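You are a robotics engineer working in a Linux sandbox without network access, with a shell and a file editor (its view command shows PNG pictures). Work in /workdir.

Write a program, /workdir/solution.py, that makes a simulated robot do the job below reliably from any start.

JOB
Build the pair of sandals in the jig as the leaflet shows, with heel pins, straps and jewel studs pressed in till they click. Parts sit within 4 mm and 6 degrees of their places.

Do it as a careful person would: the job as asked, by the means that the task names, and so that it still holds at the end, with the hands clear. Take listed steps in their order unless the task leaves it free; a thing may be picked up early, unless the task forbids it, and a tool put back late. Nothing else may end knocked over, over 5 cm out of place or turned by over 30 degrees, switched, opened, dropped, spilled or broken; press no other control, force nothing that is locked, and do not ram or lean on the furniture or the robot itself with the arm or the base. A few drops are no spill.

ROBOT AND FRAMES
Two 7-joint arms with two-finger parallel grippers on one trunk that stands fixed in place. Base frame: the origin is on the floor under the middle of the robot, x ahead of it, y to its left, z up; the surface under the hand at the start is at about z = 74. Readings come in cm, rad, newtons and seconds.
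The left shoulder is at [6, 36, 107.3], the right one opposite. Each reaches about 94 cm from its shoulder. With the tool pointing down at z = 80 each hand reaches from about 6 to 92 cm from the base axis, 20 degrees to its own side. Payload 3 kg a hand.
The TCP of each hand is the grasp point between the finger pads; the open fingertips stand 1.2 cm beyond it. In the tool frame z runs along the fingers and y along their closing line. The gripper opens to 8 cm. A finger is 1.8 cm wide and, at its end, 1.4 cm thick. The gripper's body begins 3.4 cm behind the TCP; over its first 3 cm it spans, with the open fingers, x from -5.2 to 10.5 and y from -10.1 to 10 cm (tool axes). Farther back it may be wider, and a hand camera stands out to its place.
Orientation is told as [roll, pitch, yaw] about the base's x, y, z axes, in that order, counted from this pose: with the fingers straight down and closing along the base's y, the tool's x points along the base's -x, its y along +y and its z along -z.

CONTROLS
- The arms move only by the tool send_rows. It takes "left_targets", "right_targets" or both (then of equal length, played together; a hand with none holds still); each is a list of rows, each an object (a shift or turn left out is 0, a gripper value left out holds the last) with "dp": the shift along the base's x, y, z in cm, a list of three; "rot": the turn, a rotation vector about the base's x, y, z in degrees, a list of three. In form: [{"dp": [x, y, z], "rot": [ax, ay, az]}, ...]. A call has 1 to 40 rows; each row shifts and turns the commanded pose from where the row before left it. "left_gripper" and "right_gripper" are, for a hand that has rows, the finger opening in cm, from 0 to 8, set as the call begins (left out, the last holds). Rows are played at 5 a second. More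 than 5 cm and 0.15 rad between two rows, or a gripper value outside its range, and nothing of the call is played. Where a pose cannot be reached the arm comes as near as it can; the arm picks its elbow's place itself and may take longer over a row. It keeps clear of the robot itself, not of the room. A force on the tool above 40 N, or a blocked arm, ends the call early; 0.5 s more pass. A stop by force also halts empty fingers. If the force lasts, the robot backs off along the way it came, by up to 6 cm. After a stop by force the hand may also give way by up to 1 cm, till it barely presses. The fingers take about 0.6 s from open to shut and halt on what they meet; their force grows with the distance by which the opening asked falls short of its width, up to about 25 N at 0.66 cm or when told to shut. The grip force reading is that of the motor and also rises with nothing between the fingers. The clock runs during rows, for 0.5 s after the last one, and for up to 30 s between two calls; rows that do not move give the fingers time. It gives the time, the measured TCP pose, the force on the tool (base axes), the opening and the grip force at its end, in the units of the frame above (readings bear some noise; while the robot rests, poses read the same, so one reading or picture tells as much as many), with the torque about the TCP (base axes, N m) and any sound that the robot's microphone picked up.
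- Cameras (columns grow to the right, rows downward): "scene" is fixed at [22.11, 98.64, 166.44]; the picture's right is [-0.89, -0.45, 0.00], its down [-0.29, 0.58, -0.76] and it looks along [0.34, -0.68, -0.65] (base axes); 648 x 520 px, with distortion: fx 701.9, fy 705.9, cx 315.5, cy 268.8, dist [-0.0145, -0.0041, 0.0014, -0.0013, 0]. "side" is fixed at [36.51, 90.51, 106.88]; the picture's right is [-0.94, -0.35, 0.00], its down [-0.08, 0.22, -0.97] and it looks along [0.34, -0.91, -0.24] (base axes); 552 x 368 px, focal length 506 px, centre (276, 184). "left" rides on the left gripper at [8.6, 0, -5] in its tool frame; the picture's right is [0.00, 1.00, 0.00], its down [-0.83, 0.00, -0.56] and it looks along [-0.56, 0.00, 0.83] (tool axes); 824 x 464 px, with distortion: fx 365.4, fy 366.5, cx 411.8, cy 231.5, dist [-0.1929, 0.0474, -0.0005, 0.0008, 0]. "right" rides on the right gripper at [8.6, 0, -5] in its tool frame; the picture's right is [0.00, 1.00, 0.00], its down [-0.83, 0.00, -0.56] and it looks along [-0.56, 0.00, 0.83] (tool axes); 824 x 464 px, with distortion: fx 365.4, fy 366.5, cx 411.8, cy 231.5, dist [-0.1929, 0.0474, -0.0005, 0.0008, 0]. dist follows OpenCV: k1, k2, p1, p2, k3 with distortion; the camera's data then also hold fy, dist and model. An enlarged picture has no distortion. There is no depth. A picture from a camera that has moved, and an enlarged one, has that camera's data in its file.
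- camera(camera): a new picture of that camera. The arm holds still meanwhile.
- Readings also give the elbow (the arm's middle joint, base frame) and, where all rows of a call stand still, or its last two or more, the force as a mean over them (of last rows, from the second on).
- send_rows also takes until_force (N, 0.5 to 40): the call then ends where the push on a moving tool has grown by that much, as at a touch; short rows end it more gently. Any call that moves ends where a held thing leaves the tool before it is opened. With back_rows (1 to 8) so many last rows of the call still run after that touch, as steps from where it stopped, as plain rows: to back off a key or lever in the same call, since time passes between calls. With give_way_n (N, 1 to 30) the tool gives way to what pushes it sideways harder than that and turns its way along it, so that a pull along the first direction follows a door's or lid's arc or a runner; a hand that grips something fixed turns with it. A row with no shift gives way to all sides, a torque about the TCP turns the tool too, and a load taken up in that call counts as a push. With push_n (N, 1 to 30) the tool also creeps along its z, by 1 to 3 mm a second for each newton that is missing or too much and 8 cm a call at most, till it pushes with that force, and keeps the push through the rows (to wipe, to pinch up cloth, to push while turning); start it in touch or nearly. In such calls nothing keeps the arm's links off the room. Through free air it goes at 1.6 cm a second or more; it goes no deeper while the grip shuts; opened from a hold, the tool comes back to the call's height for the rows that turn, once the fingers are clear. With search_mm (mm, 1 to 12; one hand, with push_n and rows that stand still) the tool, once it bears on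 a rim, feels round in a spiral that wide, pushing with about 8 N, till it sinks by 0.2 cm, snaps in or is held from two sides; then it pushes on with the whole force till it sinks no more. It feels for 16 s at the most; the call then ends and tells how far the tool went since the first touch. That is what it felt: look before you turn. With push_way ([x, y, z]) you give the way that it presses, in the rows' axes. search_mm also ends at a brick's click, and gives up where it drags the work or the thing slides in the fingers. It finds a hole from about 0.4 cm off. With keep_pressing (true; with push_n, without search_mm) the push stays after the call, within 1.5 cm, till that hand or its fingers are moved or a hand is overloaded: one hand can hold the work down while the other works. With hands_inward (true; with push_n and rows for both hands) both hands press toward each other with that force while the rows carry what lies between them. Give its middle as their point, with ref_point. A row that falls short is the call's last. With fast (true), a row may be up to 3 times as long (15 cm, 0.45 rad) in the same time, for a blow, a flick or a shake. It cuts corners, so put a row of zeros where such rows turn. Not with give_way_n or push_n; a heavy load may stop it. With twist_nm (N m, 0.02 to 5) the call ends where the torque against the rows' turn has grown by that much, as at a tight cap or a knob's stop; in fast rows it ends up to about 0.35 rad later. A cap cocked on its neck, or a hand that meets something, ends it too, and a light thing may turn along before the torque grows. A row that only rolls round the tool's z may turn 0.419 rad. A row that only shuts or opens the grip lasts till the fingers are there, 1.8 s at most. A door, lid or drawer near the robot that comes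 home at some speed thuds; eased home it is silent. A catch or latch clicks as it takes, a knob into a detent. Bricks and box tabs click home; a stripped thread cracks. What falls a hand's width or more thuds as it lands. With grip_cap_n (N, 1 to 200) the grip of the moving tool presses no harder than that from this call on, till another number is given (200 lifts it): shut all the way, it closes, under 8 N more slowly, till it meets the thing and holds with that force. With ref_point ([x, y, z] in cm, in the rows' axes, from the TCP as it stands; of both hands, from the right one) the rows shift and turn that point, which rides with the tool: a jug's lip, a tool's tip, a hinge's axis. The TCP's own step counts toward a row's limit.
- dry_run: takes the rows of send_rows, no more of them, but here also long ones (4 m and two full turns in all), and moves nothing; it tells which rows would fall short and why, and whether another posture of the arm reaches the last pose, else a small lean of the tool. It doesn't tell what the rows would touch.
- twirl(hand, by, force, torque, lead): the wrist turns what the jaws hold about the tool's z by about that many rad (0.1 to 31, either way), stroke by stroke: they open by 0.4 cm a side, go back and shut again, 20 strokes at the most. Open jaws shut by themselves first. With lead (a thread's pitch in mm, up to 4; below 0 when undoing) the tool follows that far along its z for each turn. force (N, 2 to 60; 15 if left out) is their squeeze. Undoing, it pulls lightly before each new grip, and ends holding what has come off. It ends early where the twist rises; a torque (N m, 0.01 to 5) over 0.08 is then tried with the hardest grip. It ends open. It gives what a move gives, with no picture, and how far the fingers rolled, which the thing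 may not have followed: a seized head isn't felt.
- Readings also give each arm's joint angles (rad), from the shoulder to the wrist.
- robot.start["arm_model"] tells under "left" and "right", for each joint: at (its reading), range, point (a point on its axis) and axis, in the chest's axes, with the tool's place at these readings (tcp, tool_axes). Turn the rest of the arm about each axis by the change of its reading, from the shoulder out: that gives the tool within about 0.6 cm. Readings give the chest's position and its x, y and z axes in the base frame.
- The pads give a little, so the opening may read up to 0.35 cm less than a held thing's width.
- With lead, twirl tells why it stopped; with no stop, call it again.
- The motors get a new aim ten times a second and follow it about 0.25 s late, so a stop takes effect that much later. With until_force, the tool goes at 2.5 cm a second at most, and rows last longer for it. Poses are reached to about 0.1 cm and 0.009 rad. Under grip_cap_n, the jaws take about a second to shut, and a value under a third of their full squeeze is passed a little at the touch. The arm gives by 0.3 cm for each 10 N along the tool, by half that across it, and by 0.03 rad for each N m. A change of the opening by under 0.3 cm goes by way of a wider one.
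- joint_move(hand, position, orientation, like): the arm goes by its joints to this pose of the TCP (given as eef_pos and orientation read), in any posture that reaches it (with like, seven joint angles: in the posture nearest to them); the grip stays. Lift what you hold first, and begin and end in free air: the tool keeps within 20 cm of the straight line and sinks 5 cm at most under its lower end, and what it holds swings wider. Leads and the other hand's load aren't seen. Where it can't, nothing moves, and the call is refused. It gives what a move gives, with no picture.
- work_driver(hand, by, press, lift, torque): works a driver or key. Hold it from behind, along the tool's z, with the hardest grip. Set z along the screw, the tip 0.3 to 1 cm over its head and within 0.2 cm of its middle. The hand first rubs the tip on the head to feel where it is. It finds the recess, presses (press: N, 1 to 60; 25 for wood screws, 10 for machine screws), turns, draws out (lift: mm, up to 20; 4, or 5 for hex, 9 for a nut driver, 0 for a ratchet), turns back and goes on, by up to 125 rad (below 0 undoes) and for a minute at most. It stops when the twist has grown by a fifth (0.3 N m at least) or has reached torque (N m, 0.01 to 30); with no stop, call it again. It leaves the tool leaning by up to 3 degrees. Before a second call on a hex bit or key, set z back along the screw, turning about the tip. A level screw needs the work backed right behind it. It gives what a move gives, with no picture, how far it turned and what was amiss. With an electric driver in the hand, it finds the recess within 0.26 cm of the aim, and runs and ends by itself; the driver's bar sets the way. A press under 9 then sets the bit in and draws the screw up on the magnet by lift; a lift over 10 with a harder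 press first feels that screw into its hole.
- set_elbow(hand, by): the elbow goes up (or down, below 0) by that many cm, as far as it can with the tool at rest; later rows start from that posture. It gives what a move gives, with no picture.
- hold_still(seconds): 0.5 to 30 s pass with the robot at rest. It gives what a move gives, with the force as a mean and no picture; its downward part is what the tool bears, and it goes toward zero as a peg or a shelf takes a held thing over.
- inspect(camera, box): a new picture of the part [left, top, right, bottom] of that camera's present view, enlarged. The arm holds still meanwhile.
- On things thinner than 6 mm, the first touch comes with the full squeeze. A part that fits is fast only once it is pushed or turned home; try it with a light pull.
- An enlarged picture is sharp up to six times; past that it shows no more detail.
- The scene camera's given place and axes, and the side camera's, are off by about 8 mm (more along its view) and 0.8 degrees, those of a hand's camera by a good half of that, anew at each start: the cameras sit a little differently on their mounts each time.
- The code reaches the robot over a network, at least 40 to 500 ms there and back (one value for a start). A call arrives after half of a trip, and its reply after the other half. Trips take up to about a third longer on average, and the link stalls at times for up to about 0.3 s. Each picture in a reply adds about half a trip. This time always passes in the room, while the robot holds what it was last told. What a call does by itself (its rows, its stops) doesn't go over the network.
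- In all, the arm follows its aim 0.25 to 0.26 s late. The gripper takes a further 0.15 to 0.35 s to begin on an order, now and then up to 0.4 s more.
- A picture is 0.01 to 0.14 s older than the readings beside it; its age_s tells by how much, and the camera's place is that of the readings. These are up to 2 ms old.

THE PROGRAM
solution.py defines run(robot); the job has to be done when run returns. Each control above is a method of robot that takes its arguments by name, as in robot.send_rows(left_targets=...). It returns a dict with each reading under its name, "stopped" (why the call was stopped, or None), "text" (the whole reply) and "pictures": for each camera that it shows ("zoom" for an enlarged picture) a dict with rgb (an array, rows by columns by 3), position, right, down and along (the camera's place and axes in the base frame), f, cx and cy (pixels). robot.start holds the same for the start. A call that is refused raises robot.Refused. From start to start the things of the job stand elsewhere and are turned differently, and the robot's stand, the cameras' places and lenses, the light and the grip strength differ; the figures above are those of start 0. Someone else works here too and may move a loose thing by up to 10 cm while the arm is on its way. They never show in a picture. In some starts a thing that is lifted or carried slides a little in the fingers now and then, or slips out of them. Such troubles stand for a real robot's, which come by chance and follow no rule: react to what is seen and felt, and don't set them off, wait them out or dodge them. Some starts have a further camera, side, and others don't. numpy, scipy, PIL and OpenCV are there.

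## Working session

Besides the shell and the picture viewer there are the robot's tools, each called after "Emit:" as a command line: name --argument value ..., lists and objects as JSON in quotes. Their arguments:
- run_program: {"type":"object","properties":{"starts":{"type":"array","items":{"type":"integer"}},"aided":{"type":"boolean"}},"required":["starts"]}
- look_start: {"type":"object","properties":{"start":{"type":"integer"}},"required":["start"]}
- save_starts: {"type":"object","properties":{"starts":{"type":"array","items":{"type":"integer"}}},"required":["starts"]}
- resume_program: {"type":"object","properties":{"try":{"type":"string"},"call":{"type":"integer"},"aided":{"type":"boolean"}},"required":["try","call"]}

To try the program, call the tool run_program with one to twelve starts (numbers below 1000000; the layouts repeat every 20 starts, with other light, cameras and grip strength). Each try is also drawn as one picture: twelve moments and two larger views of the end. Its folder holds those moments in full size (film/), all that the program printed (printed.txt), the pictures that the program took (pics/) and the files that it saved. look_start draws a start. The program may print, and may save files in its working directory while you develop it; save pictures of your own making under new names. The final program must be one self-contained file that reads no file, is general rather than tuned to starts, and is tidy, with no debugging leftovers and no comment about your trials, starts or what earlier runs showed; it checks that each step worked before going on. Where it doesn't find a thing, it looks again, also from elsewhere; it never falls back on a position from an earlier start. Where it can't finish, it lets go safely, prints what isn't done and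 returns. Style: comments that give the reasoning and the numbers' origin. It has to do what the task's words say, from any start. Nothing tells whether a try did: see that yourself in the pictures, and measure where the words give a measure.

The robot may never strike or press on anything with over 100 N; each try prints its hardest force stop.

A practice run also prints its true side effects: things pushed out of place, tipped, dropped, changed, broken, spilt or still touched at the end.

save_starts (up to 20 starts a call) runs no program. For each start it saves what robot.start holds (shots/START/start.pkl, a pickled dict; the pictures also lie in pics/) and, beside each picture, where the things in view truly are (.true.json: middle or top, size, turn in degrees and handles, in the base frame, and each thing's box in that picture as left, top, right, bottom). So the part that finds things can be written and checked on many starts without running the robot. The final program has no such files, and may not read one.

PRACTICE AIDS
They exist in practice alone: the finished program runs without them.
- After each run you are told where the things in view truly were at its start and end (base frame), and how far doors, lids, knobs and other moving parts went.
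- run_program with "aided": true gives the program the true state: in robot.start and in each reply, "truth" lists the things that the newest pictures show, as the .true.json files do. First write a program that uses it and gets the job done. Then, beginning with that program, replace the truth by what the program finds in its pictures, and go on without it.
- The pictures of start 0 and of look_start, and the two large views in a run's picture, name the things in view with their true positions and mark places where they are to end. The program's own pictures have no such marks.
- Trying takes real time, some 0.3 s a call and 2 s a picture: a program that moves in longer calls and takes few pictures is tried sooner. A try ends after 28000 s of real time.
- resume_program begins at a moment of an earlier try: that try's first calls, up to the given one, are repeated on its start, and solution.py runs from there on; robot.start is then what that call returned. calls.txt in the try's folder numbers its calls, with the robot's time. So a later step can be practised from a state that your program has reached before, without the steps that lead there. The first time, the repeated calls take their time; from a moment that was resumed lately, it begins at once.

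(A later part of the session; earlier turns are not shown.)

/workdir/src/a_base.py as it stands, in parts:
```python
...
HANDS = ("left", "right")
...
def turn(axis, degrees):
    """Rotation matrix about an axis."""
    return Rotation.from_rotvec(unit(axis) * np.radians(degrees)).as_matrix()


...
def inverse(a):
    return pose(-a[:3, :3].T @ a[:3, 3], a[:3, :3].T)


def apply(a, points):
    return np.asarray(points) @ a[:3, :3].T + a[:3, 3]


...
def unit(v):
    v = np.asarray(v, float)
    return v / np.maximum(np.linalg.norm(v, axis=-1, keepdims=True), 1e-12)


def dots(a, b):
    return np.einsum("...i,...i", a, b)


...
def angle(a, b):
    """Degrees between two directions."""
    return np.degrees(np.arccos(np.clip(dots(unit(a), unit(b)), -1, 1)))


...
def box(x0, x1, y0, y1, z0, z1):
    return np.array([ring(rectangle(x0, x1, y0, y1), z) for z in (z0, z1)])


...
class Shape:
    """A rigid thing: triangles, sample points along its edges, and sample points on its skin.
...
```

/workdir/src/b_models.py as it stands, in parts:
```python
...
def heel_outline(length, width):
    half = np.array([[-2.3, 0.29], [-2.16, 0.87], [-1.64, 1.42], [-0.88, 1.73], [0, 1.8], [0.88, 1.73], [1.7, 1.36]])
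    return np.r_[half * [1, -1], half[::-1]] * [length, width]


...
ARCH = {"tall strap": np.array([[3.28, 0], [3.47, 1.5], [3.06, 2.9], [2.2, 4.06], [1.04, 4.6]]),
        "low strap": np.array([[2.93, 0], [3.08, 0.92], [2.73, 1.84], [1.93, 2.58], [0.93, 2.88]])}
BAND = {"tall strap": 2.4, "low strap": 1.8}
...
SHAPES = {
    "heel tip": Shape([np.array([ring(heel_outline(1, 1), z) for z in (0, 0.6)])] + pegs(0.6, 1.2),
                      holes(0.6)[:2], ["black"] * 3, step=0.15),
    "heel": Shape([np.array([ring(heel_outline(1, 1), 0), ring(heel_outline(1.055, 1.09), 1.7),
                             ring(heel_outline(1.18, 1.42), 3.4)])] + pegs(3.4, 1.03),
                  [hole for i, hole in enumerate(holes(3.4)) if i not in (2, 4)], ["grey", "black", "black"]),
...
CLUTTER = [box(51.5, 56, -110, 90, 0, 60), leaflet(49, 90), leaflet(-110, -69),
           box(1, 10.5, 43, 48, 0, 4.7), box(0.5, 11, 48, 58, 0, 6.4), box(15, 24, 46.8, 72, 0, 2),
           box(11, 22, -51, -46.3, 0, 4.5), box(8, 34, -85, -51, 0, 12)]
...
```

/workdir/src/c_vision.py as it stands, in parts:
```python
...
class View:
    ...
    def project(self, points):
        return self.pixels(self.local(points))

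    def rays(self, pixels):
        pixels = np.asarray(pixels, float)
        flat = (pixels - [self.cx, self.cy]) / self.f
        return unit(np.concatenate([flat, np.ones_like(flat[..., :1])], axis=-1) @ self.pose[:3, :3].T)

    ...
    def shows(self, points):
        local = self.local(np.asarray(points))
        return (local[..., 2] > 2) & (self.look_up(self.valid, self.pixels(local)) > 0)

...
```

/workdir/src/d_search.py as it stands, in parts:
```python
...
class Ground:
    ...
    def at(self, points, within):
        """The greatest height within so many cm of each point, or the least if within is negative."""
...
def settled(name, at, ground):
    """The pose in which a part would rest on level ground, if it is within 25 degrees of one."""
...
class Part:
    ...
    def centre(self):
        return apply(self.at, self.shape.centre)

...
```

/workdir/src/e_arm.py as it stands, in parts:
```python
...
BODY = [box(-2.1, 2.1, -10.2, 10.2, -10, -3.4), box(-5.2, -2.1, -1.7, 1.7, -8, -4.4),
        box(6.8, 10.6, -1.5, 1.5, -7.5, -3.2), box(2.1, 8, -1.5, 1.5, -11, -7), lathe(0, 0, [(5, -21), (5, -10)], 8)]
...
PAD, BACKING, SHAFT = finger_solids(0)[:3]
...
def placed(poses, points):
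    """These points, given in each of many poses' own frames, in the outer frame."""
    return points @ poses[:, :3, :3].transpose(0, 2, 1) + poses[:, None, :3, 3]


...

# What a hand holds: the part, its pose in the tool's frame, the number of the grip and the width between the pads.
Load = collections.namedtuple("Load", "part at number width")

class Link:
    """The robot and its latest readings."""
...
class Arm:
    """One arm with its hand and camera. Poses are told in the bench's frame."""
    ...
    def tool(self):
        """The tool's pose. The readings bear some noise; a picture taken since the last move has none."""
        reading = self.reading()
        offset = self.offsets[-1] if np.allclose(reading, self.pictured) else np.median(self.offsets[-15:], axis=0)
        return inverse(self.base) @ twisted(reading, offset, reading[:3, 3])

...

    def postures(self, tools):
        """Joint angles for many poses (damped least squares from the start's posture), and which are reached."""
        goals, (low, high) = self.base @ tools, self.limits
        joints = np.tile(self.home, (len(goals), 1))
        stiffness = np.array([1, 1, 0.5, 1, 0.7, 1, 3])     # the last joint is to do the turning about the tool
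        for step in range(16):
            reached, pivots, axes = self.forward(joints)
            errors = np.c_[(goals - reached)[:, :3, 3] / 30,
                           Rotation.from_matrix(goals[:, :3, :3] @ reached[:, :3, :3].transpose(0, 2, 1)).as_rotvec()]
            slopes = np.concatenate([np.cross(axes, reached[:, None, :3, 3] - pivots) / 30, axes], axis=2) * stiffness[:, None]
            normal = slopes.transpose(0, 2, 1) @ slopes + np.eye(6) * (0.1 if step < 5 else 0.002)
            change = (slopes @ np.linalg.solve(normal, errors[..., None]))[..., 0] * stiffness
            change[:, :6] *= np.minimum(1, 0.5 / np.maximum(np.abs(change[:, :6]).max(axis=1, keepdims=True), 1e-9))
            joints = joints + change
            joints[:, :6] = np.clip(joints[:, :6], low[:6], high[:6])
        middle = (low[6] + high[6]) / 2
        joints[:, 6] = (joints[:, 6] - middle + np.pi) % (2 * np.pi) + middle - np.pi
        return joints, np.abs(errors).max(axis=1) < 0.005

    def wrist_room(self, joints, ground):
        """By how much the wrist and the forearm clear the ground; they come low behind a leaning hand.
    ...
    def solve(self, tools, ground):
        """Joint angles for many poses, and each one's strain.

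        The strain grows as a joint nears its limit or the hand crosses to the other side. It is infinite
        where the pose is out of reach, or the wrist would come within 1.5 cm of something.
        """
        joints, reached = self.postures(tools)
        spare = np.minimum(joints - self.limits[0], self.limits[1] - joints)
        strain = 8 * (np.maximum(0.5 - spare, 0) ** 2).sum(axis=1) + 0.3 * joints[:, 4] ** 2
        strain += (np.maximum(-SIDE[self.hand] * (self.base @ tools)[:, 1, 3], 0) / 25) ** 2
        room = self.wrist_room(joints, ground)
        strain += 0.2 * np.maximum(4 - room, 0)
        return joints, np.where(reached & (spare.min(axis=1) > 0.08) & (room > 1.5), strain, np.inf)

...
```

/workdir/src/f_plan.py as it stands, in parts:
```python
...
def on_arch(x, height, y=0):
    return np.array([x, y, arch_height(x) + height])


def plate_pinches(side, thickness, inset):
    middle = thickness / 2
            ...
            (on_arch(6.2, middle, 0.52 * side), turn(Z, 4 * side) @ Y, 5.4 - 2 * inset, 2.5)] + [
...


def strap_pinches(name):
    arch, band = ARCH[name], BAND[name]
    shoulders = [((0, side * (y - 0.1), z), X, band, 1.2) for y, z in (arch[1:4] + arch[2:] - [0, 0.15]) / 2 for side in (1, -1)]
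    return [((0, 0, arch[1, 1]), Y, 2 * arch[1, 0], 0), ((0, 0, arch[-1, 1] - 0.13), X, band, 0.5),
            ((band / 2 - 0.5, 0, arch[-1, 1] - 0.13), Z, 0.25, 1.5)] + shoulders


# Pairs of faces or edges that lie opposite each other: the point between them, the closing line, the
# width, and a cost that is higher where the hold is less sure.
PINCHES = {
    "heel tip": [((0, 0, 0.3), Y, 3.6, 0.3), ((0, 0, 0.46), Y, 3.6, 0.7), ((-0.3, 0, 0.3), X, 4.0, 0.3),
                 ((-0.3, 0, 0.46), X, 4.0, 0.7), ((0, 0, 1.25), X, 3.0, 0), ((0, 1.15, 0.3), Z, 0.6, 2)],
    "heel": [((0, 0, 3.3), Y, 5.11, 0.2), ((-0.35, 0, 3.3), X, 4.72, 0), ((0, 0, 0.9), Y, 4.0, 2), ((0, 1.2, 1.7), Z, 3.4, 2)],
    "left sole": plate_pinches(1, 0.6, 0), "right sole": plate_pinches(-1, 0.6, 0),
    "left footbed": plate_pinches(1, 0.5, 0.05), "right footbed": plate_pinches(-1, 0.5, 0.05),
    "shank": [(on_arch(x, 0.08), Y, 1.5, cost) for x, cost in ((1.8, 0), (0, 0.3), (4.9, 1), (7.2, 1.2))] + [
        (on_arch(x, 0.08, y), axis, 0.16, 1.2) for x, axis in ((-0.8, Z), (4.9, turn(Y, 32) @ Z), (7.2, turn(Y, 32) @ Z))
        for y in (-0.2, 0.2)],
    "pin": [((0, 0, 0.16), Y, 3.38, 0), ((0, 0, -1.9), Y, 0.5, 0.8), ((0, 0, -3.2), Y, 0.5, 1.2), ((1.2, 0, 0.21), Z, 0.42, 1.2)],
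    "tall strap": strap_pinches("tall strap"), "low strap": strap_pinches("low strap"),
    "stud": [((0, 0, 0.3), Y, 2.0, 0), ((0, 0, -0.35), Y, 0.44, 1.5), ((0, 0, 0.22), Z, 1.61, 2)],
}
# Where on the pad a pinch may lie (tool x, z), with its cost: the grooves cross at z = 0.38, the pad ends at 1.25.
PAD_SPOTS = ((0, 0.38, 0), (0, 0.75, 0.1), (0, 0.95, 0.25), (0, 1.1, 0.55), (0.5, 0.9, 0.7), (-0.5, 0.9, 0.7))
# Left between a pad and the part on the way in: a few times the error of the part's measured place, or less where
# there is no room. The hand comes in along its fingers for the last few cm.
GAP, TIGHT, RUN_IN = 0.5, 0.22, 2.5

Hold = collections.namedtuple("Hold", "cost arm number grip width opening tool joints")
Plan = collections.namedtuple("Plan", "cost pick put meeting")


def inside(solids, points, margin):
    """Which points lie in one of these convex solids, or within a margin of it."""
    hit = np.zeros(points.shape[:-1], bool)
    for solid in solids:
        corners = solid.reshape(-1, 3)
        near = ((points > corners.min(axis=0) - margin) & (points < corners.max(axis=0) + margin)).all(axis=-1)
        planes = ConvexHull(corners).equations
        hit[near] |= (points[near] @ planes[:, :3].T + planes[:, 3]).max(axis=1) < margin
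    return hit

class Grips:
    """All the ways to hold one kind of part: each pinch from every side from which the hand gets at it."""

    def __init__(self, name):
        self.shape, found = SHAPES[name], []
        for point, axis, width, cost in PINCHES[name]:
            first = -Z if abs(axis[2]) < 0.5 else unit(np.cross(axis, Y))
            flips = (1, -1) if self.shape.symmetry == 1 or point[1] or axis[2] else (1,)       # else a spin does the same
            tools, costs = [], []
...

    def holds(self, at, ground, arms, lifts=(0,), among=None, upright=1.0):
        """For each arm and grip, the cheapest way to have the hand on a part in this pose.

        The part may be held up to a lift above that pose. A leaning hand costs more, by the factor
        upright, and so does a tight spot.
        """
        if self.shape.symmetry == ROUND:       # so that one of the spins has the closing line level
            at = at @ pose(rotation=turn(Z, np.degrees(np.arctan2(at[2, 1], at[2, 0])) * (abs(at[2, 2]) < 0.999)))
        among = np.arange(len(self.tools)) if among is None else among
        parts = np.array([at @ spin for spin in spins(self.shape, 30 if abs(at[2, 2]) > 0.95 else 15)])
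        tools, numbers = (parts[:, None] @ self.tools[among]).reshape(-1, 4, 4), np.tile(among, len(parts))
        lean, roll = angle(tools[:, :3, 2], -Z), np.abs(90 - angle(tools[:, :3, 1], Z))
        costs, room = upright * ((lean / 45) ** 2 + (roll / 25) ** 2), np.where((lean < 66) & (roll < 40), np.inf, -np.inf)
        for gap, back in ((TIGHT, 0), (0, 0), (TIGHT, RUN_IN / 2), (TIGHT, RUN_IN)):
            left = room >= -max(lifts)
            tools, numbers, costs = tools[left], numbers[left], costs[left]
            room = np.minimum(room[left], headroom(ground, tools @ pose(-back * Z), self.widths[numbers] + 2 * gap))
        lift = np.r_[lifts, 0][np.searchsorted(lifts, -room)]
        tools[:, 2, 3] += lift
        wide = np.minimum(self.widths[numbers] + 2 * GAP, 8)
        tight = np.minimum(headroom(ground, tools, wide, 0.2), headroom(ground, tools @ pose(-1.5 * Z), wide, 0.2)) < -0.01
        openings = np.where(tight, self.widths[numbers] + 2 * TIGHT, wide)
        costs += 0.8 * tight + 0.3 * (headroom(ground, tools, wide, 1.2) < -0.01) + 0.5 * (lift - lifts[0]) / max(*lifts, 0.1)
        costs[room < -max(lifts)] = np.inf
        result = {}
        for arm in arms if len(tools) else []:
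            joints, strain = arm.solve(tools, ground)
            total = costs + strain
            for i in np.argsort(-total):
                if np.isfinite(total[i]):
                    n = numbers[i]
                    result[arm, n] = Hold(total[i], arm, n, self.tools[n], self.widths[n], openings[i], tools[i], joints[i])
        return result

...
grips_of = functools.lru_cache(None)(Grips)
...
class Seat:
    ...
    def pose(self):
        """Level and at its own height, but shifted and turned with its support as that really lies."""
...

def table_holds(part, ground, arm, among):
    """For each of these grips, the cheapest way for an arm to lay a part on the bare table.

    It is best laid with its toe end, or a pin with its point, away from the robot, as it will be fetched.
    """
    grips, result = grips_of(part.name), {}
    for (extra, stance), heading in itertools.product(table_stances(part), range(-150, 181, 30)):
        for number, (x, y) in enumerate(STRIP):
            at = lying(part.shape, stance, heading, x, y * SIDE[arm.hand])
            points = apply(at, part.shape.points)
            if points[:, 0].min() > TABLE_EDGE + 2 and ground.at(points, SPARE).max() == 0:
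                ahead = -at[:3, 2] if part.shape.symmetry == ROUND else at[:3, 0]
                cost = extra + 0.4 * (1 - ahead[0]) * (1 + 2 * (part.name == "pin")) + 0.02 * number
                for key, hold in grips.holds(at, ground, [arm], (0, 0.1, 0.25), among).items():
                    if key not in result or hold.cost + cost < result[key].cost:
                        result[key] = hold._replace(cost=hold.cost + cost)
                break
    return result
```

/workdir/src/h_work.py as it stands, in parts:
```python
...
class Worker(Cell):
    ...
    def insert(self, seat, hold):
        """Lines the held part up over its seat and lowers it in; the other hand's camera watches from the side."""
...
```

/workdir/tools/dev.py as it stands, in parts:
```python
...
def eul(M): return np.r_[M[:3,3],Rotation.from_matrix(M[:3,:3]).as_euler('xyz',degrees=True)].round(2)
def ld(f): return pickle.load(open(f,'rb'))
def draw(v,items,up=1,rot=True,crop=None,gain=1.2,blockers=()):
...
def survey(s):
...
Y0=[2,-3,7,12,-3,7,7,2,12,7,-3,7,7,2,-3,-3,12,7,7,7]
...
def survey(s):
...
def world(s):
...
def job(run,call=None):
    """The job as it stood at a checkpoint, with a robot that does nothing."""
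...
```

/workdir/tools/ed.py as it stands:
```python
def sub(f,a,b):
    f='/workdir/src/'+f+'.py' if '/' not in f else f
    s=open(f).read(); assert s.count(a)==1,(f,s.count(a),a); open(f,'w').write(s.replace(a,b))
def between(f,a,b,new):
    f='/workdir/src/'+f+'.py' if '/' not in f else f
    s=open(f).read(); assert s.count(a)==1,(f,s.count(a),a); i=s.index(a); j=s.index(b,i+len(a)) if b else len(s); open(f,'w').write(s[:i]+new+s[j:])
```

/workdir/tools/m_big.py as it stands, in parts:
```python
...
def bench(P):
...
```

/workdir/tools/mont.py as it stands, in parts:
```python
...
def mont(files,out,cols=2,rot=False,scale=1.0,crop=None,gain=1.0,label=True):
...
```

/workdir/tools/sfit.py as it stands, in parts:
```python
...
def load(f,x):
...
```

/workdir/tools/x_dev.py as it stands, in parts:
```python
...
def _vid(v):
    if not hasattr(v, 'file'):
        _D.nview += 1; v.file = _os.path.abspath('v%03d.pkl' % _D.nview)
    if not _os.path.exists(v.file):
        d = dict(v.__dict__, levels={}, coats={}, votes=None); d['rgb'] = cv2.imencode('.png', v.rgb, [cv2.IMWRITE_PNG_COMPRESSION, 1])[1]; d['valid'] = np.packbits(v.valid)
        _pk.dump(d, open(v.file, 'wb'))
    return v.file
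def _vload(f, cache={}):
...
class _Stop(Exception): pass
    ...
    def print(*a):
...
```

View /workdir/view/a.png

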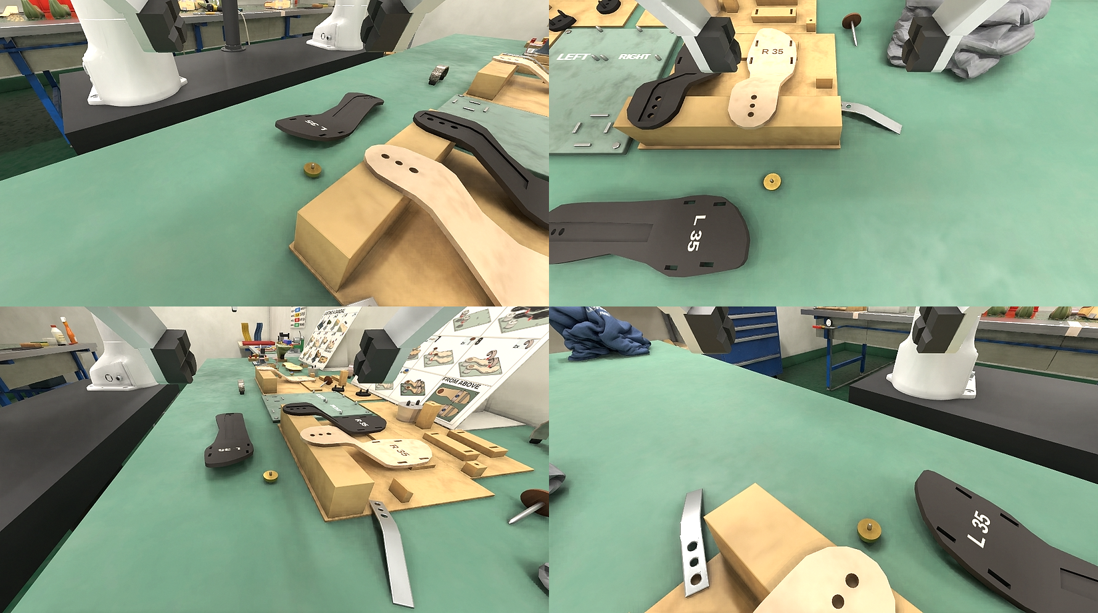

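```bash
cd /workdir/tools && cat > t_reach.py <<'E'
from dev import *
class R: start=ld('/workdir/shots/0/start.pkl')
def desc(h): return '%s w%.1f/%.1f th%d lean%d c%.1f room%.1f'%(h.arm.hand[0],h.width,h.opening,angle(h.grip[:3,2],-Z),angle(h.tool[:3,2],-Z),h.cost,h.arm.wrist_room(h.joints[None],G0)[0])
for s in map(int,sys.argv[1:]):
    B=world(s); L=Link(R); arms=[Arm(L,h,pose((52.6,Y0[s%20],74))) for h in HANDS]; G0=B.bare
    for p in B.parts:
        l=settled(p.name,p.at,B.bare)
        if l is not None and angle(l[2,:3],p.at[2,:3])<(20 if p.name=='stud' else 5) and abs(l[2,3]-p.at[2,3])<.3: p.at=l
    for p in B.parts:
        G=grips_of(p.name); t=time.time(); picks=G.holds(p.at,B.bare,arms); t=time.time()-t
        b=min(picks.values(),key=lambda h:h.cost+G.costs[h.number],default=None)
        if b is None or b.cost>2.5 or len(picks)<4:
            c=p.centre(); d=min(np.linalg.norm(c+[52.6,Y0[s],74]-[6,y,107.3]) for y in (36,-36))
            print('L%d'%s,p.name,c.round(1),'yaw',int(eul(p.at)[5]),'tilt',int(angle(p.at[:3,2],Z)),'dist %.1f'%d,len(picks),b and desc(b),'%.1fs'%t,flush=True)
E
export OMP_NUM_THREADS=1; (python t_reach.py $(seq 0 9) > /tmp/r1.txt 2>&1 &) ; python t_reach.py $(seq 10 19) > /tmp/r2.txt 2>&1; sleep 5; cat /tmp/r1.txt /tmp/r2.txt | sed -E 's/ +/ /g'
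```

```text
L2 low strap [ 35.2 -26.9 1.9] yaw 25 tilt 0 dist 89.1 0 None 1.1s
L2 heel [27. 14.4 2.6] yaw -6 tilt 0 dist 81.1 0 None 0.1s
L3 pin [ 38.1 -29.2 0.9] yaw -59 tilt 71 dist 92.6 2 r w0.5/0.9 th108 lean36 c2.4 room5.3 1.2s
L3 heel [ 22.3 -43.6 2.2] yaw -50 tilt 0 dist 75.7 0 None 0.2s
L3 heel tip [38.7 24.7 1.1] yaw -94 tilt 11 dist 91.2 0 None 0.1s
L3 stud [-0.6 39.2 0.4] yaw -178 tilt 36 dist 58.6 0 None 0.3s
L4 shank [ -5.8 -17.9 0.1] yaw 84 tilt 17 dist 54.8 0 None 0.1s
L5 heel tip [41.6 29.4 0.9] yaw 51 tilt 0 dist 93.9 0 None 0.2s
L5 shank [ 7.7 41.9 0.1] yaw -168 tilt 17 dist 64.9 0 None 0.1s
L6 heel tip [ 27. -10.7 1.3] yaw -57 tilt 0 dist 86.5 2 r w3.0/3.4 th8 lean9 c1.1 room14.6 0.3s
L6 heel tip [38.6 32.9 0.9] yaw -160 tilt 0 dist 91.3 0 None 0.4s
L7 heel [ 26.6 -14.2 2.6] yaw 1 tilt 0 dist 82.9 0 None 0.1s
L7 tall strap [ 41.3 -30.6 2.8] yaw 154 tilt 0 dist 93.4 0 None 1.1s
L8 heel tip [ 26.8 -32.2 1.3] yaw 20 tilt 1 dist 81.6 3 r w3.0/3.4 th26 lean28 c1.5 room13.7 0.2s
L8 shank [ 3.6 40.7 0.1] yaw -178 tilt 17 dist 62.5 0 None 0.1s
L9 stud [37.2 26.2 0.8] yaw 25 tilt 0 dist 90.0 0 None 0.2s
L10 shank [ 5.8 40.4 0.1] yaw -13 tilt 17 dist 62.0 0 None 0.1s
L10 heel [26.8 13.6 2.6] yaw 5 tilt 0 dist 83.5 0 None 0.1s
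L10 stud [39.3 29.8 0.8] yaw 1 tilt 0 dist 92.3 0 None 0.2s
L11 heel [26.4 14.5 2.6] yaw 10 tilt 0 dist 80.5 0 None 0.1s
L11 pin [ 41.1 -30.1 0.9] yaw -125 tilt 71 dist 94.4 0 None 1.0s
L11 low strap [40.6 28. 1.9] yaw 85 tilt 0 dist 92.7 0 None 0.3s
L11 stud [ 13.8 -44.4 0.7] yaw -66 tilt 34 dist 68.6 0 None 0.3s
L12 heel [38. 26.2 2.2] yaw 78 tilt 0 dist 90.2 2 l w4.7/5.2 th54 lean54 c3.4 room7.7 0.2s
L13 shank [ 20.5 -40.9 0.1] yaw 7 tilt 17 dist 74.9 0 None 0.3s
L13 tall strap [38.6 27.4 2.8] yaw 166 tilt 0 dist 90.7 0 None 1.1s
L14 low strap [ 36.7 -32. 1.9] yaw 5 tilt 0 dist 89.0 0 None 1.2s
L15 low strap [ 39.5 -27.3 1.9] yaw 59 tilt 0 dist 91.8 0 None 0.5s
L16 tall strap [ 40.6 -28.6 2.8] yaw 60 tilt 0 dist 94.4 0 None 0.4s
L17 low strap [42.2 27.5 1.9] yaw 120 tilt 0 dist 94.2 0 None 0.4s
L17 heel tip [ 39.2 -25.5 0.9] yaw 159 tilt 0 dist 93.4 0 None 0.1s
L18 heel tip [41. 27.9 0.9] yaw 34 tilt 0 dist 93.4 0 None 0.2s
L18 heel tip [ 39.1 -28. 0.9] yaw 127 tilt 0 dist 92.9 2 r w3.0/4.0 th45 lean45 c2.5 room6.7 0.2s
L19 heel tip [27.6 2.3 1.3] yaw -130 tilt 0 dist 85.1 3 l w3.0/3.4 th17 lean18 c1.3 room12.1 0.2s
L19 pin [ 39.7 -32.9 0.9] yaw -8 tilt 71 dist 92.8 0 None 1.4s
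```

```bash
cd /workdir && cat > /tmp/e.py <<'E'
import sys; sys.path.insert(0,'/workdir/tools')
from ed import *
# ---- pinches
between('f_plan','def strap_pinches(name):','# Where on the pad','''def strap_pinches(name):
    arch, band = ARCH[name], BAND[name]
    shoulders = [((0, side * (y - 0.1), z), X, band, 1.2) for y, z in (arch[:4] + arch[1:] - [0, 0.15]) / 2 for side in (1, -1)]
    legs = [((band / 2 - 0.5, side * (arch[1, 0] - 0.15), arch[1, 1]), Y, 0.3, 2) for side in (1, -1)]
    return [((0, 0, arch[1, 1]), Y, 2 * arch[1, 0], 0), ((0, 0, arch[-1, 1] - 0.13), X, band, 0.5),
            ((band / 2 - 0.5, 0, arch[-1, 1] - 0.13), Z, 0.25, 1.5)] + shoulders + legs


def rim_pinches(outline, z, cost):
    """Across a roundish outline at any heading; friction holds it best where the two contacts lie most nearly opposite."""
    pinches = []
    for axis in (turn(Z, heading) @ X for heading in (0, 22, 45, 68, 90, 112, 135, 158)):
        extent = outline @ axis[:2]
        a, b = (outline[np.abs(extent - end) < 0.02].mean(axis=0) for end in (extent.min(), extent.max()))
        pinches.append(((*(a + b) / 2, z), axis, np.ptp(extent), cost + angle(b - a, axis[:2]) / 15))
    return pinches


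def peg_pinches(z, cost):
    """Across both pegs, or on one of them from any side."""
    return [((0, 0, z), X, 3.0, cost)] + [((x, 0, z + 0.1), turn(Z, side * heading) @ Y, 0.6, cost + 1.5)
                                          for x, side in ((-1.2, 1), (1.2, -1)) for heading in (-50, -25, 0, 25, 50)]


# Pairs of faces or edges that lie opposite each other: the point between them, the closing line, the
# width, and a cost that is higher where the hold is less sure.
PINCHES = {
    "heel tip": rim_pinches(heel_outline(1, 1), 0.36, 0.4) + peg_pinches(1.25, 0) + [((0, 1.15, 0.3), Z, 0.6, 2)],
    "heel": rim_pinches(heel_outline(1.18, 1.42), 3.3, 0) + peg_pinches(3.9, 1) + [
        ((0, 0, 0.9), Y, 4.0, 2), ((0, 1.2, 1.7), Z, 3.4, 2)],
    "left sole": plate_pinches(1, 0.6, 0), "right sole": plate_pinches(-1, 0.6, 0),
    "left footbed": plate_pinches(1, 0.5, 0.05), "right footbed": plate_pinches(-1, 0.5, 0.05),
    "shank": [(on_arch(x, 0.08), Y, 1.5, cost) for x, cost in ((1.8, 0), (0, 0.3), (-1.3, 0.8), (3.3, 0.8), (4.9, 1), (7.2, 1.2))] + [
        (on_arch(x, 0.08, y), axis, 0.16, 1.2) for x, axis in ((-0.8, Z), (4.9, turn(Y, 32) @ Z), (7.2, turn(Y, 32) @ Z))
        for y in (-0.2, 0.2)],
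    "pin": [((0, 0, 0.16), Y, 3.38, 0), ((0, 0, -1.9), Y, 0.5, 0.8), ((0, 0, -3.2), Y, 0.5, 1.2), ((1.2, 0, 0.21), Z, 0.42, 1.2)],
    "tall strap": strap_pinches("tall strap"), "low strap": strap_pinches("low strap"),
    "stud": [((0, 0, 0.3), Y, 2.0, 0), ((0, 0, -0.35), Y, 0.44, 1.5), ((0, 0, 0.22), Z, 1.61, 2)],
}
# Where the hand can't be set square to any pinch, it may be skewed by 13 or 26 degrees, which rubber pads still hold.
SKEWS = [turn(turn(Y, way) @ X, degrees) for degrees, ways in ((13, 4), (26, 8)) for way in np.arange(ways) * 360 / ways]
''')
sub('f_plan','"cost arm number grip width opening tool joints"','"cost arm number grip width opening tool joints square"')
between('f_plan','class Grips:','    def holds(','''def clashes(points, widths):
    """For a part's points in many tool frames: whether it is in the way of the hand, shut on it or coming in open."""
    beyond = np.where([False, True, False], np.abs(points) - widths[:, None, None] / 2, points)
    gaps = np.minimum(GAP, 4 - widths / 2)[:, None, None]
    hit = inside([PAD, BACKING, SHAFT], beyond - 0.1 * Y, 0) | inside(BODY, points, 0.25)
    for back in (0, 1, RUN_IN):
        hit |= inside([PAD, BACKING, SHAFT], beyond - gaps * Y + back * Z, 0.15)
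    return hit.any(axis=1)


class Grips:
    """All the ways to hold one kind of part: each pinch from every side from which the hand gets at it.

    A skewed grip may turn the part square to the pads as they close, so each is kept with that outcome too.
    """

    def __init__(self, name, skewed=False):
        self.shape, found = SHAPES[name], []
        sample = np.float32(self.shape.points[::1 + len(self.shape.points) // 700])
        for point, axis, width, cost in PINCHES[name]:
            first = -Z if abs(axis[2]) < 0.5 else unit(np.cross(axis, Y))
            flips = (1, -1) if self.shape.symmetry == 1 or point[1] or axis[2] else (1,)       # else a spin does the same
            sides = [(pose(point, turn(axis, degrees) @ np.c_[np.cross(flip * axis, first), flip * axis, first]), degrees)
                     for degrees in range(0, 360, 12 if skewed else 9) for flip in flips]
            for skew, (x, z, extra) in itertools.product(SKEWS if skewed else [np.eye(3)], PAD_SPOTS[2 * skewed:]):
                squares = np.array([side @ pose((-x, 0, -z)) for side, _ in sides])
                tools = np.array([side @ pose(rotation=skew) @ pose((-x, 0, -z)) for side, _ in sides])
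                points, widths = placed(np.float32(np.linalg.inv(tools)), sample), np.full(len(tools), width)
                if skewed:      # the pads meet whatever of the part stands out farthest between them
                    between = (np.abs(points - [0, 0, 0.38]) < [0.88, width / 2 + 0.9, 0.87]).all(axis=-1)
                    low, high = (way * np.where(between, way * points[..., 1], 0).max(axis=1) for way in (-1, 1))
                    widths, middles = np.maximum(high - low, width), (low + high)[:, None] / 2
                    points[..., 1] -= middles
                    tools[:, :3, 3] += middles * tools[:, :3, 1]
                costs = [cost + extra + 0.15 * (degrees % 90 > 0) + angle(skew[1], Y) / 15 for _, degrees in sides]
                found += itertools.compress(zip(tools, widths, costs, squares), ~clashes(points, widths) & (widths < 7.5))
        self.tools, self.widths, self.costs, self.squares = (np.array(column) for column in zip(*found))

    def only(self, load):
        """Just the grip that a hand really has on its load."""
        other = copy.copy(self)
        other.tools = other.squares = inverse(load.at)[None]
        other.widths, other.costs = np.array([load.width]), np.zeros(1)
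        return other

''')
sub('f_plan','''        costs, room = upright * ((lean / 45) ** 2 + (roll / 25) ** 2), np.where((lean < 66) & (roll < 40), np.inf, -np.inf)
''','''        costs = upright * ((lean / 45) ** 2 + (roll / 25) ** 2)
        room = np.where((lean < 70) & (roll < 50) & np.any([arm.may_reach(tools) for arm in arms], axis=0), np.inf, -np.inf)
''')
sub('f_plan','''        tools[:, 2, 3] += lift
''','''        tools, numbers, costs, lift = (column[room >= -max(lifts)] for column in (tools, numbers, costs, lift))
        tools[:, 2, 3] += lift
''')
sub('f_plan','''        costs[room < -max(lifts)] = np.inf
''','')
sub('f_plan','openings[i], tools[i], joints[i])','openings[i], tools[i], joints[i],\n                                          self.squares[n])')
sub('f_plan','def table_holds(part, ground, arm, among):','def table_holds(part, grips, ground, arm, among=None):')
sub('f_plan','grips, result = grips_of(part.name), {}','result = {}')
# ---- arm
sub('e_arm','''    def postures(self, tools):''','''    def may_reach(self, tools):
        """Whether the stretched arm, 71.9 cm to the wrist, is long enough. The wrist is 20.7 cm behind the TCP and 8.8 aside."""
        goals = self.base @ tools
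        span = goals[:, :3, 3] - 20.7 * goals[:, :3, 2] - self.pivots[0]
        return np.hypot(dots(span, goals[:, :3, 2]), np.linalg.norm(np.cross(span, goals[:, :3, 2]), axis=1) - 8.8) < 71.6

    def postures(self, tools):''')
sub('e_arm','''        joints, reached = self.postures(tools)
        spare''','''        joints, reached = np.tile(self.home, (len(tools), 1)), self.may_reach(tools)
        if reached.any():
            joints[reached], reached[reached.copy()] = self.postures(tools[reached])
        spare''')
sub('e_arm','would come within 1.5 cm of something','would come within 0.7 cm of something')
sub('e_arm','& (room > 1.5), strain','& (room > 0.7), strain')
sub('e_arm','''strain += 0.2 * np.maximum(4 - room, 0)''','''strain += 0.12 * np.maximum(4 - room, 0) ** 2''')
sub('e_arm','''its pose in the tool's frame, the number of the grip and the width between the pads.
Load = collections.namedtuple("Load", "part at number width")''','''its pose in the tool's frame, and the width between the pads.
Load = collections.namedtuple("Load", "part at width")''')
E
python /tmp/e.py; cd tools; sed -i 's/G=grips_of(p.name); t=time.time(); picks=G.holds(p.at,B.bare,arms); t=time.time()-t/t=time.time(); G=grips_of(p.name); picks=G.holds(p.at,B.bare,arms); sk=not picks\n        if sk: G=grips_of(p.name,True); picks=G.holds(p.at,B.bare,arms)\n        t=time.time()-t/; s/if b is None or b.cost>2.5 or len(picks)<4:/if sk or b.cost>2.5 or len(picks)<4:/; s/len(picks),b and desc(b)/"SKEW"*sk,len(picks),b and desc(b)+" g%.1f roll%d"%(G.costs[b.number],abs(90-angle(b.tool[:3,1],Z)))/' t_reach.py
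export OMP_NUM_THREADS=1; (python t_reach.py $(seq 0 9) > /tmp/r1.txt 2>&1 &) ; python t_reach.py $(seq 10 19) > /tmp/r2.txt 2>&1; sleep 15; cat /tmp/r1.txt /tmp/r2.txt | sed -E 's/ +/ /g'
```

```text
L2 low strap [ 35.2 -26.9 1.9] yaw 25 tilt 0 dist 89.1 SKEW 569 r w6.3/7.3 th24 lean24 c1.0 room10.6 g1.6 roll5 17.3s
L3 pin [ 38.1 -29.2 0.9] yaw -59 tilt 71 dist 92.6 1 r w0.5/0.9 th108 lean36 c2.4 room5.3 g1.9 roll0 0.1s
L3 heel tip [38.7 24.7 1.1] yaw -94 tilt 11 dist 91.2 SKEW 0 None 29.6s
L3 stud [-0.6 39.2 0.4] yaw -178 tilt 36 dist 58.6 SKEW 0 None 6.1s
L4 shank [ -5.8 -17.9 0.1] yaw 84 tilt 17 dist 54.8 SKEW 342 r w1.6/2.6 th27 lean14 c1.1 room15.8 g1.3 roll12 21.2s
L5 heel tip [41.6 29.4 0.9] yaw 51 tilt 0 dist 93.9 SKEW 0 None 0.1s
L5 shank [ 7.7 41.9 0.1] yaw -168 tilt 17 dist 64.9 SKEW 1 l w2.2/3.2 th27 lean42 c1.2 room14.6 g2.7 roll1 0.5s
L7 tall strap [ 41.3 -30.6 2.8] yaw 154 tilt 0 dist 93.4 SKEW 580 r w3.3/4.3 th37 lean37 c1.2 room11.1 g2.6 roll3 21.3s
L8 shank [ 3.6 40.7 0.1] yaw -178 tilt 17 dist 62.5 SKEW 0 None 0.5s
L9 stud [37.2 26.2 0.8] yaw 25 tilt 0 dist 90.0 SKEW 1 l w2.0/2.5 th37 lean37 c3.6 room5.8 g1.7 roll10 0.3s
L10 shank [ 5.8 40.4 0.1] yaw -13 tilt 17 dist 62.0 SKEW 4 l w1.7/2.1 th32 lean20 c2.0 room13.0 g3.2 roll20 26.1s
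L10 stud [39.3 29.8 0.8] yaw 1 tilt 0 dist 92.3 SKEW 1 l w2.0/3.0 th49 lean49 c2.7 room4.1 g1.7 roll8 4.5s
L11 pin [ 41.1 -30.1 0.9] yaw -125 tilt 71 dist 94.4 SKEW 53 r w0.6/1.0 th77 lean46 c3.3 room6.0 g2.8 roll9 6.0s
L11 low strap [40.6 28. 1.9] yaw 85 tilt 0 dist 92.7 SKEW 27 l w1.8/2.8 th53 lean53 c2.7 room5.8 g3.3 roll17 15.1s
L11 stud [ 13.8 -44.4 0.7] yaw -66 tilt 34 dist 68.6 SKEW 23 r w2.0/3.0 th34 lean5 c0.4 room5.9 g2.1 roll3 2.3s
L13 shank [ 20.5 -40.9 0.1] yaw 7 tilt 17 dist 74.9 SKEW 207 r w1.7/2.7 th37 lean22 c0.8 room16.0 g1.3 roll12 0.7s
L13 tall strap [38.6 27.4 2.8] yaw 166 tilt 0 dist 90.7 SKEW 319 l w7.2/8.0 th49 lean49 c2.2 room4.7 g1.3 roll8 20.5s
L14 low strap [ 36.7 -32. 1.9] yaw 5 tilt 0 dist 89.0 SKEW 1120 r w1.8/2.8 th12 lean13 c0.5 room15.1 g1.6 roll13 1.1s
L15 low strap [ 39.5 -27.3 1.9] yaw 59 tilt 0 dist 91.8 SKEW 2 r w0.9/1.3 th24 lean24 c2.3 room12.1 g3.7 roll5 0.4s
L16 tall strap [ 40.6 -28.6 2.8] yaw 60 tilt 0 dist 94.4 SKEW 20 r w1.1/2.1 th49 lean49 c2.0 room7.8 g3.3 roll8 0.2s
L17 low strap [42.2 27.5 1.9] yaw 120 tilt 0 dist 94.2 SKEW 5 l w1.2/2.2 th47 lean47 c1.9 room3.2 g4.1 roll1 0.3s
L17 heel tip [ 39.2 -25.5 0.9] yaw 159 tilt 0 dist 93.4 SKEW 0 None 30.3s
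L18 heel tip [41. 27.9 0.9] yaw 34 tilt 0 dist 93.4 SKEW 0 None 0.1s
L18 heel tip [ 39.1 -28. 0.9] yaw 127 tilt 0 dist 92.9 1 r w3.0/4.0 th45 lean45 c2.5 room6.7 g0.8 roll0 0.0s
L19 pin [ 39.7 -32.9 0.9] yaw -8 tilt 71 dist 92.8 SKEW 137 r w0.8/1.8 th90 lean32 c2.1 room8.5 g2.5 roll23 0.7s
```

```bash
cd /workdir/tools && cat > t_clut.py <<'E'
from dev import *
import dev
j=job('013_start25',0+99); d='/workdir/runs/013_start25/'
ims=[]
for n in sys.argv[1:]:
    v=dev._vload(d+'v%03d.pkl'%int(n)); 
    im=draw(v,[(Shape([s],step=.4),pose()) for s in j.bench.clutter[1:]]); cv2.putText(im,n,(5,25),0,.8,(255,255,0),2); ims.append(im)
mont(ims,'/workdir/view/a.png',2)
E
python - <<'E'
import sys; sys.path.insert(0,'/workdir/tools')
from dev import *
import dev
j=job('013_start25',99)
for n in range(1,23):
    v=dev._vload('/workdir/runs/013_start25/v%03d.pkl'%n); print(n,v.hand[0],v.pose[:3,3].round(),[int(v.shows(np.array(p,float))) for p in [(6,50,4),(16,-50,3),(38,21,8),(38,-21,8)]],end='; ')
E
```

```text
1 l [-10.  14.  27.] [1, 0, 0, 0]; 2 r [-10. -15.  28.] [0, 1, 0, 0]; 3 l [-9. 38. 27.] [1, 0, 0, 0]; 4 r [-10. -38.  28.] [0, 1, 0, 0]; 5 l [ 7. 38. 27.] [1, 0, 1, 0]; 6 r [  6. -39.  28.] [0, 1, 0, 1]; 7 l [ 4. 14. 27.] [0, 0, 1, 1]; 8 r [  3. -14.  27.] [0, 1, 1, 1]; 9 l [13. 14. 26.] [0, 0, 1, 1]; 10 r [ 12. -15.  26.] [0, 0, 1, 1]; 11 l [18. 31. 24.] [0, 0, 1, 0]; 12 r [ 18. -31.  24.] [0, 0, 0, 1]; 13 l [26. 40. 24.] [0, 1, 1, 0]; 14 r [ 25. -41.  25.] [1, 0, 0, 1]; 15 l [11. 18. 25.] [0, 1, 0, 1]; 16 r [ 10. -19.  25.] [1, 0, 1, 0]; 17 l [ 7. 43. 26.] [0, 0, 1, 0]; 18 r [  6. -44.  26.] [0, 0, 0, 1]; 19 l [ 6. 24. 26.] [1, 0, 0, 0]; 20 r [  6. -25.  26.] [0, 1, 0, 0]; 21 l [25. 20. 24.] [1, 0, 1, 0]; 22 r [ 25. -21.  25.] [0, 1, 0, 1]; 
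```

```bash
cd /workdir/tools && python t_clut.py 19 3 13 20
```

```text
(no output)
```

View /workdir/view/a.png

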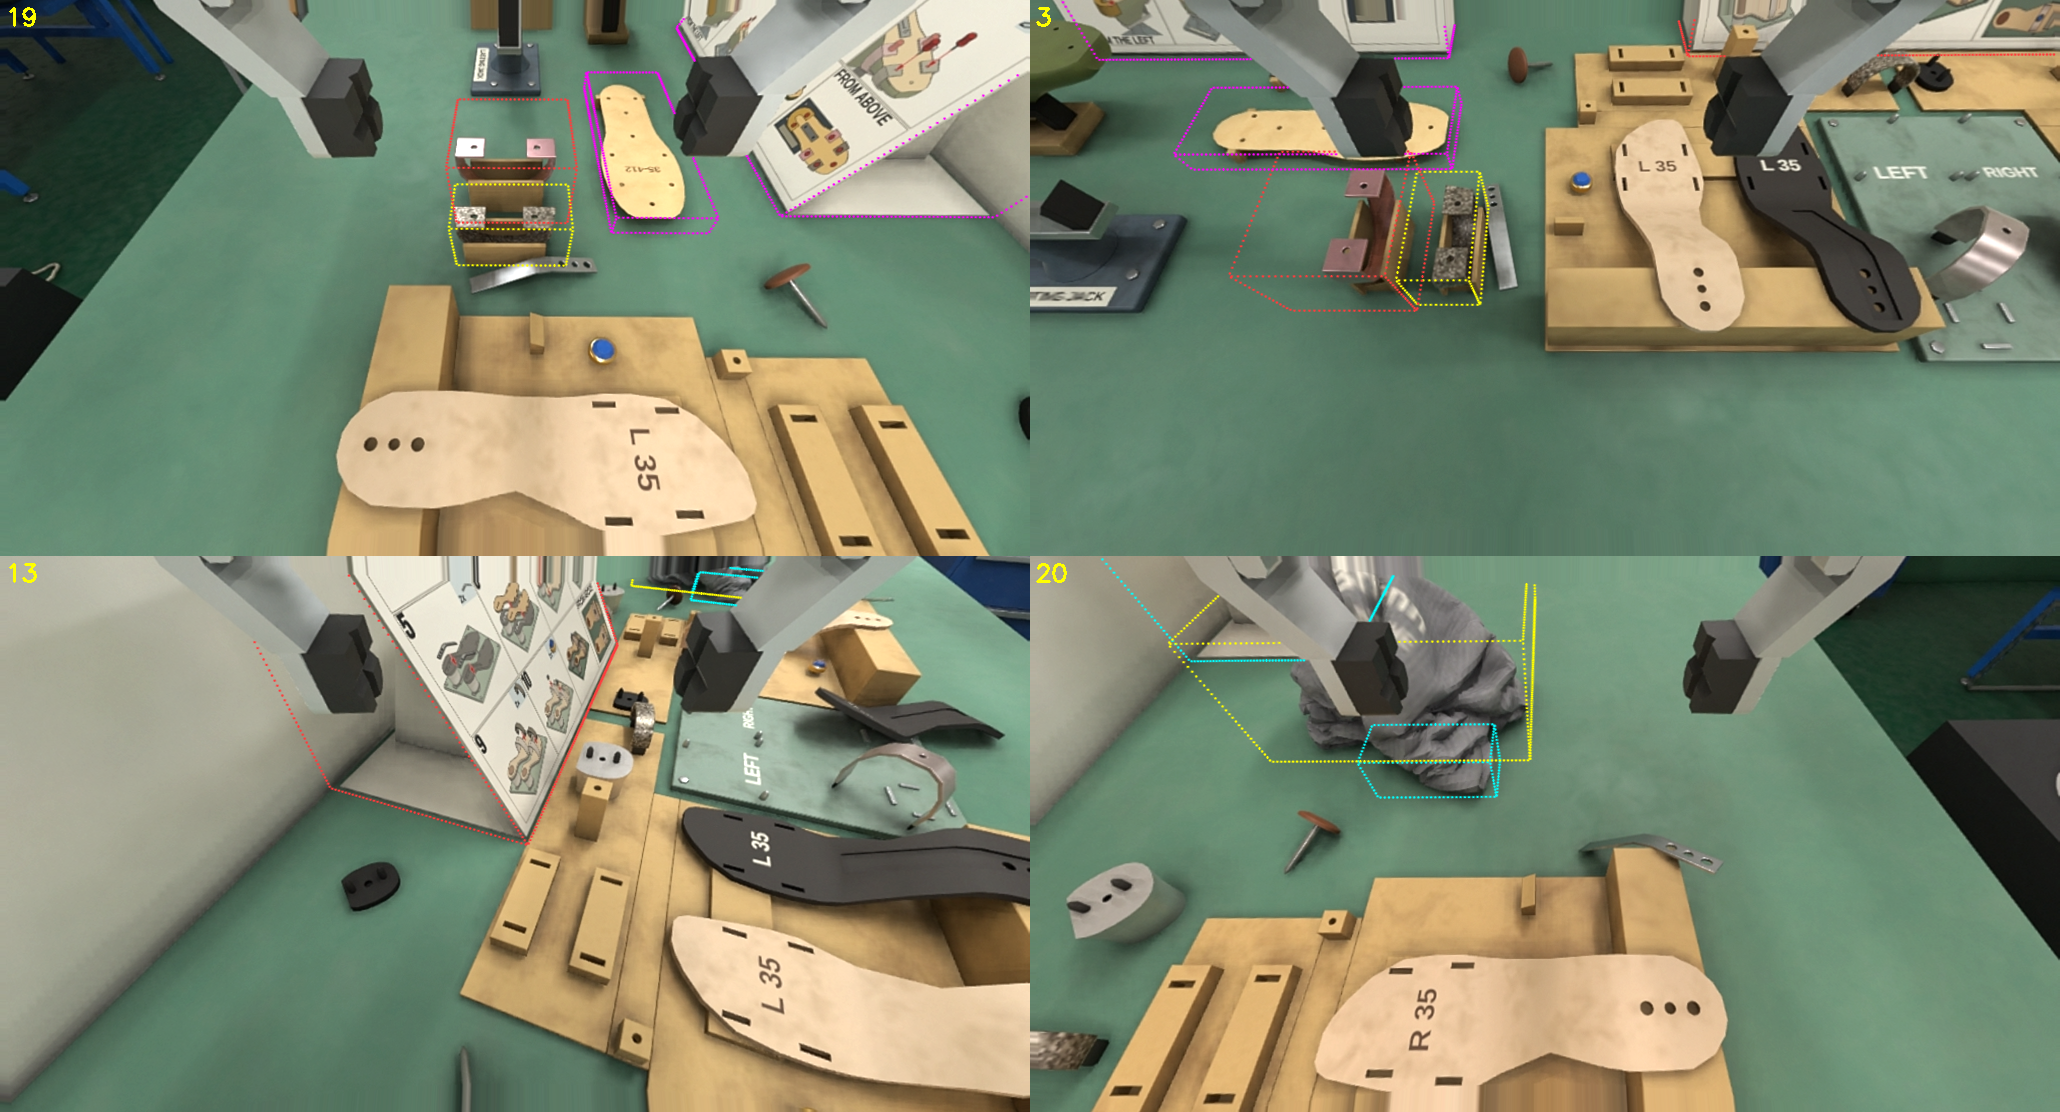

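```bash
cd /workdir/tools && cat > /tmp/tri.py <<'E'
import sys; sys.path.insert(0,'/workdir/tools')
from dev import *
import dev
j=job('013_start25',99); d='/workdir/runs/013_start25/'
A,B=dev._vload(d+'v019.pkl'),dev._vload(d+'v003.pkl')
def tri(*obs):
    M=np.zeros((3,3)); b=np.zeros(3)
    for v,p in obs:
        h,w=v.rgb.shape[:2]; r=v.rays([w-1-p[0]%1030,h-1-p[1]]); P=np.eye(3)-np.outer(r,r); M+=P; b+=P@v.pose[:3,3]
    x=np.linalg.solve(M,b); return x.round(2), round(float(np.linalg.norm(P@(x-v.pose[:3,3]))),2)
for n,a,b in [('g x0 y1',(456,208),(1433,282)),('g x0 y0',(453,227),(1467,282)),('g x1 y1',(555,208),(1443,186)),('g x1 y0',(556,227),(1473,186)),('p x0 y1',(457,139),(1324,271)),('p x0 y0',(455,157),(1364,271)),('p x1 y1',(555,139),(1349,172)),('p x1 y0',(556,157),(1381,172)),('w',(463,244),(1478,282)),('w',(547,244),(1483,204))]: print(n,*tri((A,a),(B,b)))
E
python /tmp/tri.py; cat > t_clut2.py <<'E'
from dev import *
ims=[]
S=[Shape([s],step=.25) for s in CLUTTER[3:-3]]
for s in (3,8,10,0,13,16):
    V=survey(s); P=np.array([6,47,3.]); v=min((v for v in V if v.shows(P)),key=lambda v:np.linalg.norm(v.pose[:3,3]-P))
    big=Shape([box(-1,12,40,54,0,5)])
    im=draw(v,[(x,pose()) for x in S],up=2,rot=False); p=(v.project(apply(pose(),big.hull))+.5)*2; c=(p.min(0)+p.max(0))/2
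    im=cv2.getRectSubPix(im,(600,440),tuple(map(float,c)))[::-1,::-1].copy(); cv2.putText(im,str(s),(5,25),0,.8,(255,255,0),2); ims.append(im)
mont(ims,'/workdir/view/a.png',3)
E
```

```text
g x0 y1 [ 1.19 45.69  4.08] 0.09
g x0 y0 [ 1.16 43.3   4.31] 0.18
g x1 y1 [ 9.41 45.85  4.15] 0.07
g x1 y0 [ 9.29 43.45  4.4 ] 0.01
p x0 y1 [ 0.98 52.13  6.11] 0.0
p x0 y0 [ 1.03 49.57  6.13] 0.07
p x1 y1 [ 9.6  52.71  5.71] 0.03
p x1 y0 [ 9.56 50.23  5.72] 0.0
w [ 1.82 42.83  2.83] 0.16
w [ 8.64 42.86  2.99] 0.05
```

```bash
cd /workdir && cat > /tmp/e.py <<'E'
import sys; sys.path.insert(0,'/workdir/tools')
from ed import *
sub('b_models','box(1, 10.5, 43, 48, 0, 4.7), box(0.5, 11, 48, 58, 0, 6.4), box(15, 24, 46.8, 72, 0, 2),',
 'box(1.6, 8.9, 42.8, 46.5, 0, 3), box(1.1, 9.5, 43.2, 46, 0, 4.45), box(0.9, 9.7, 48.9, 53.3, 0, 6.2),\n           box(15, 24, 46.8, 72, 0, 2),')
E
python /tmp/e.py; cd tools; python t_clut2.py
```

```text
(no output)
```

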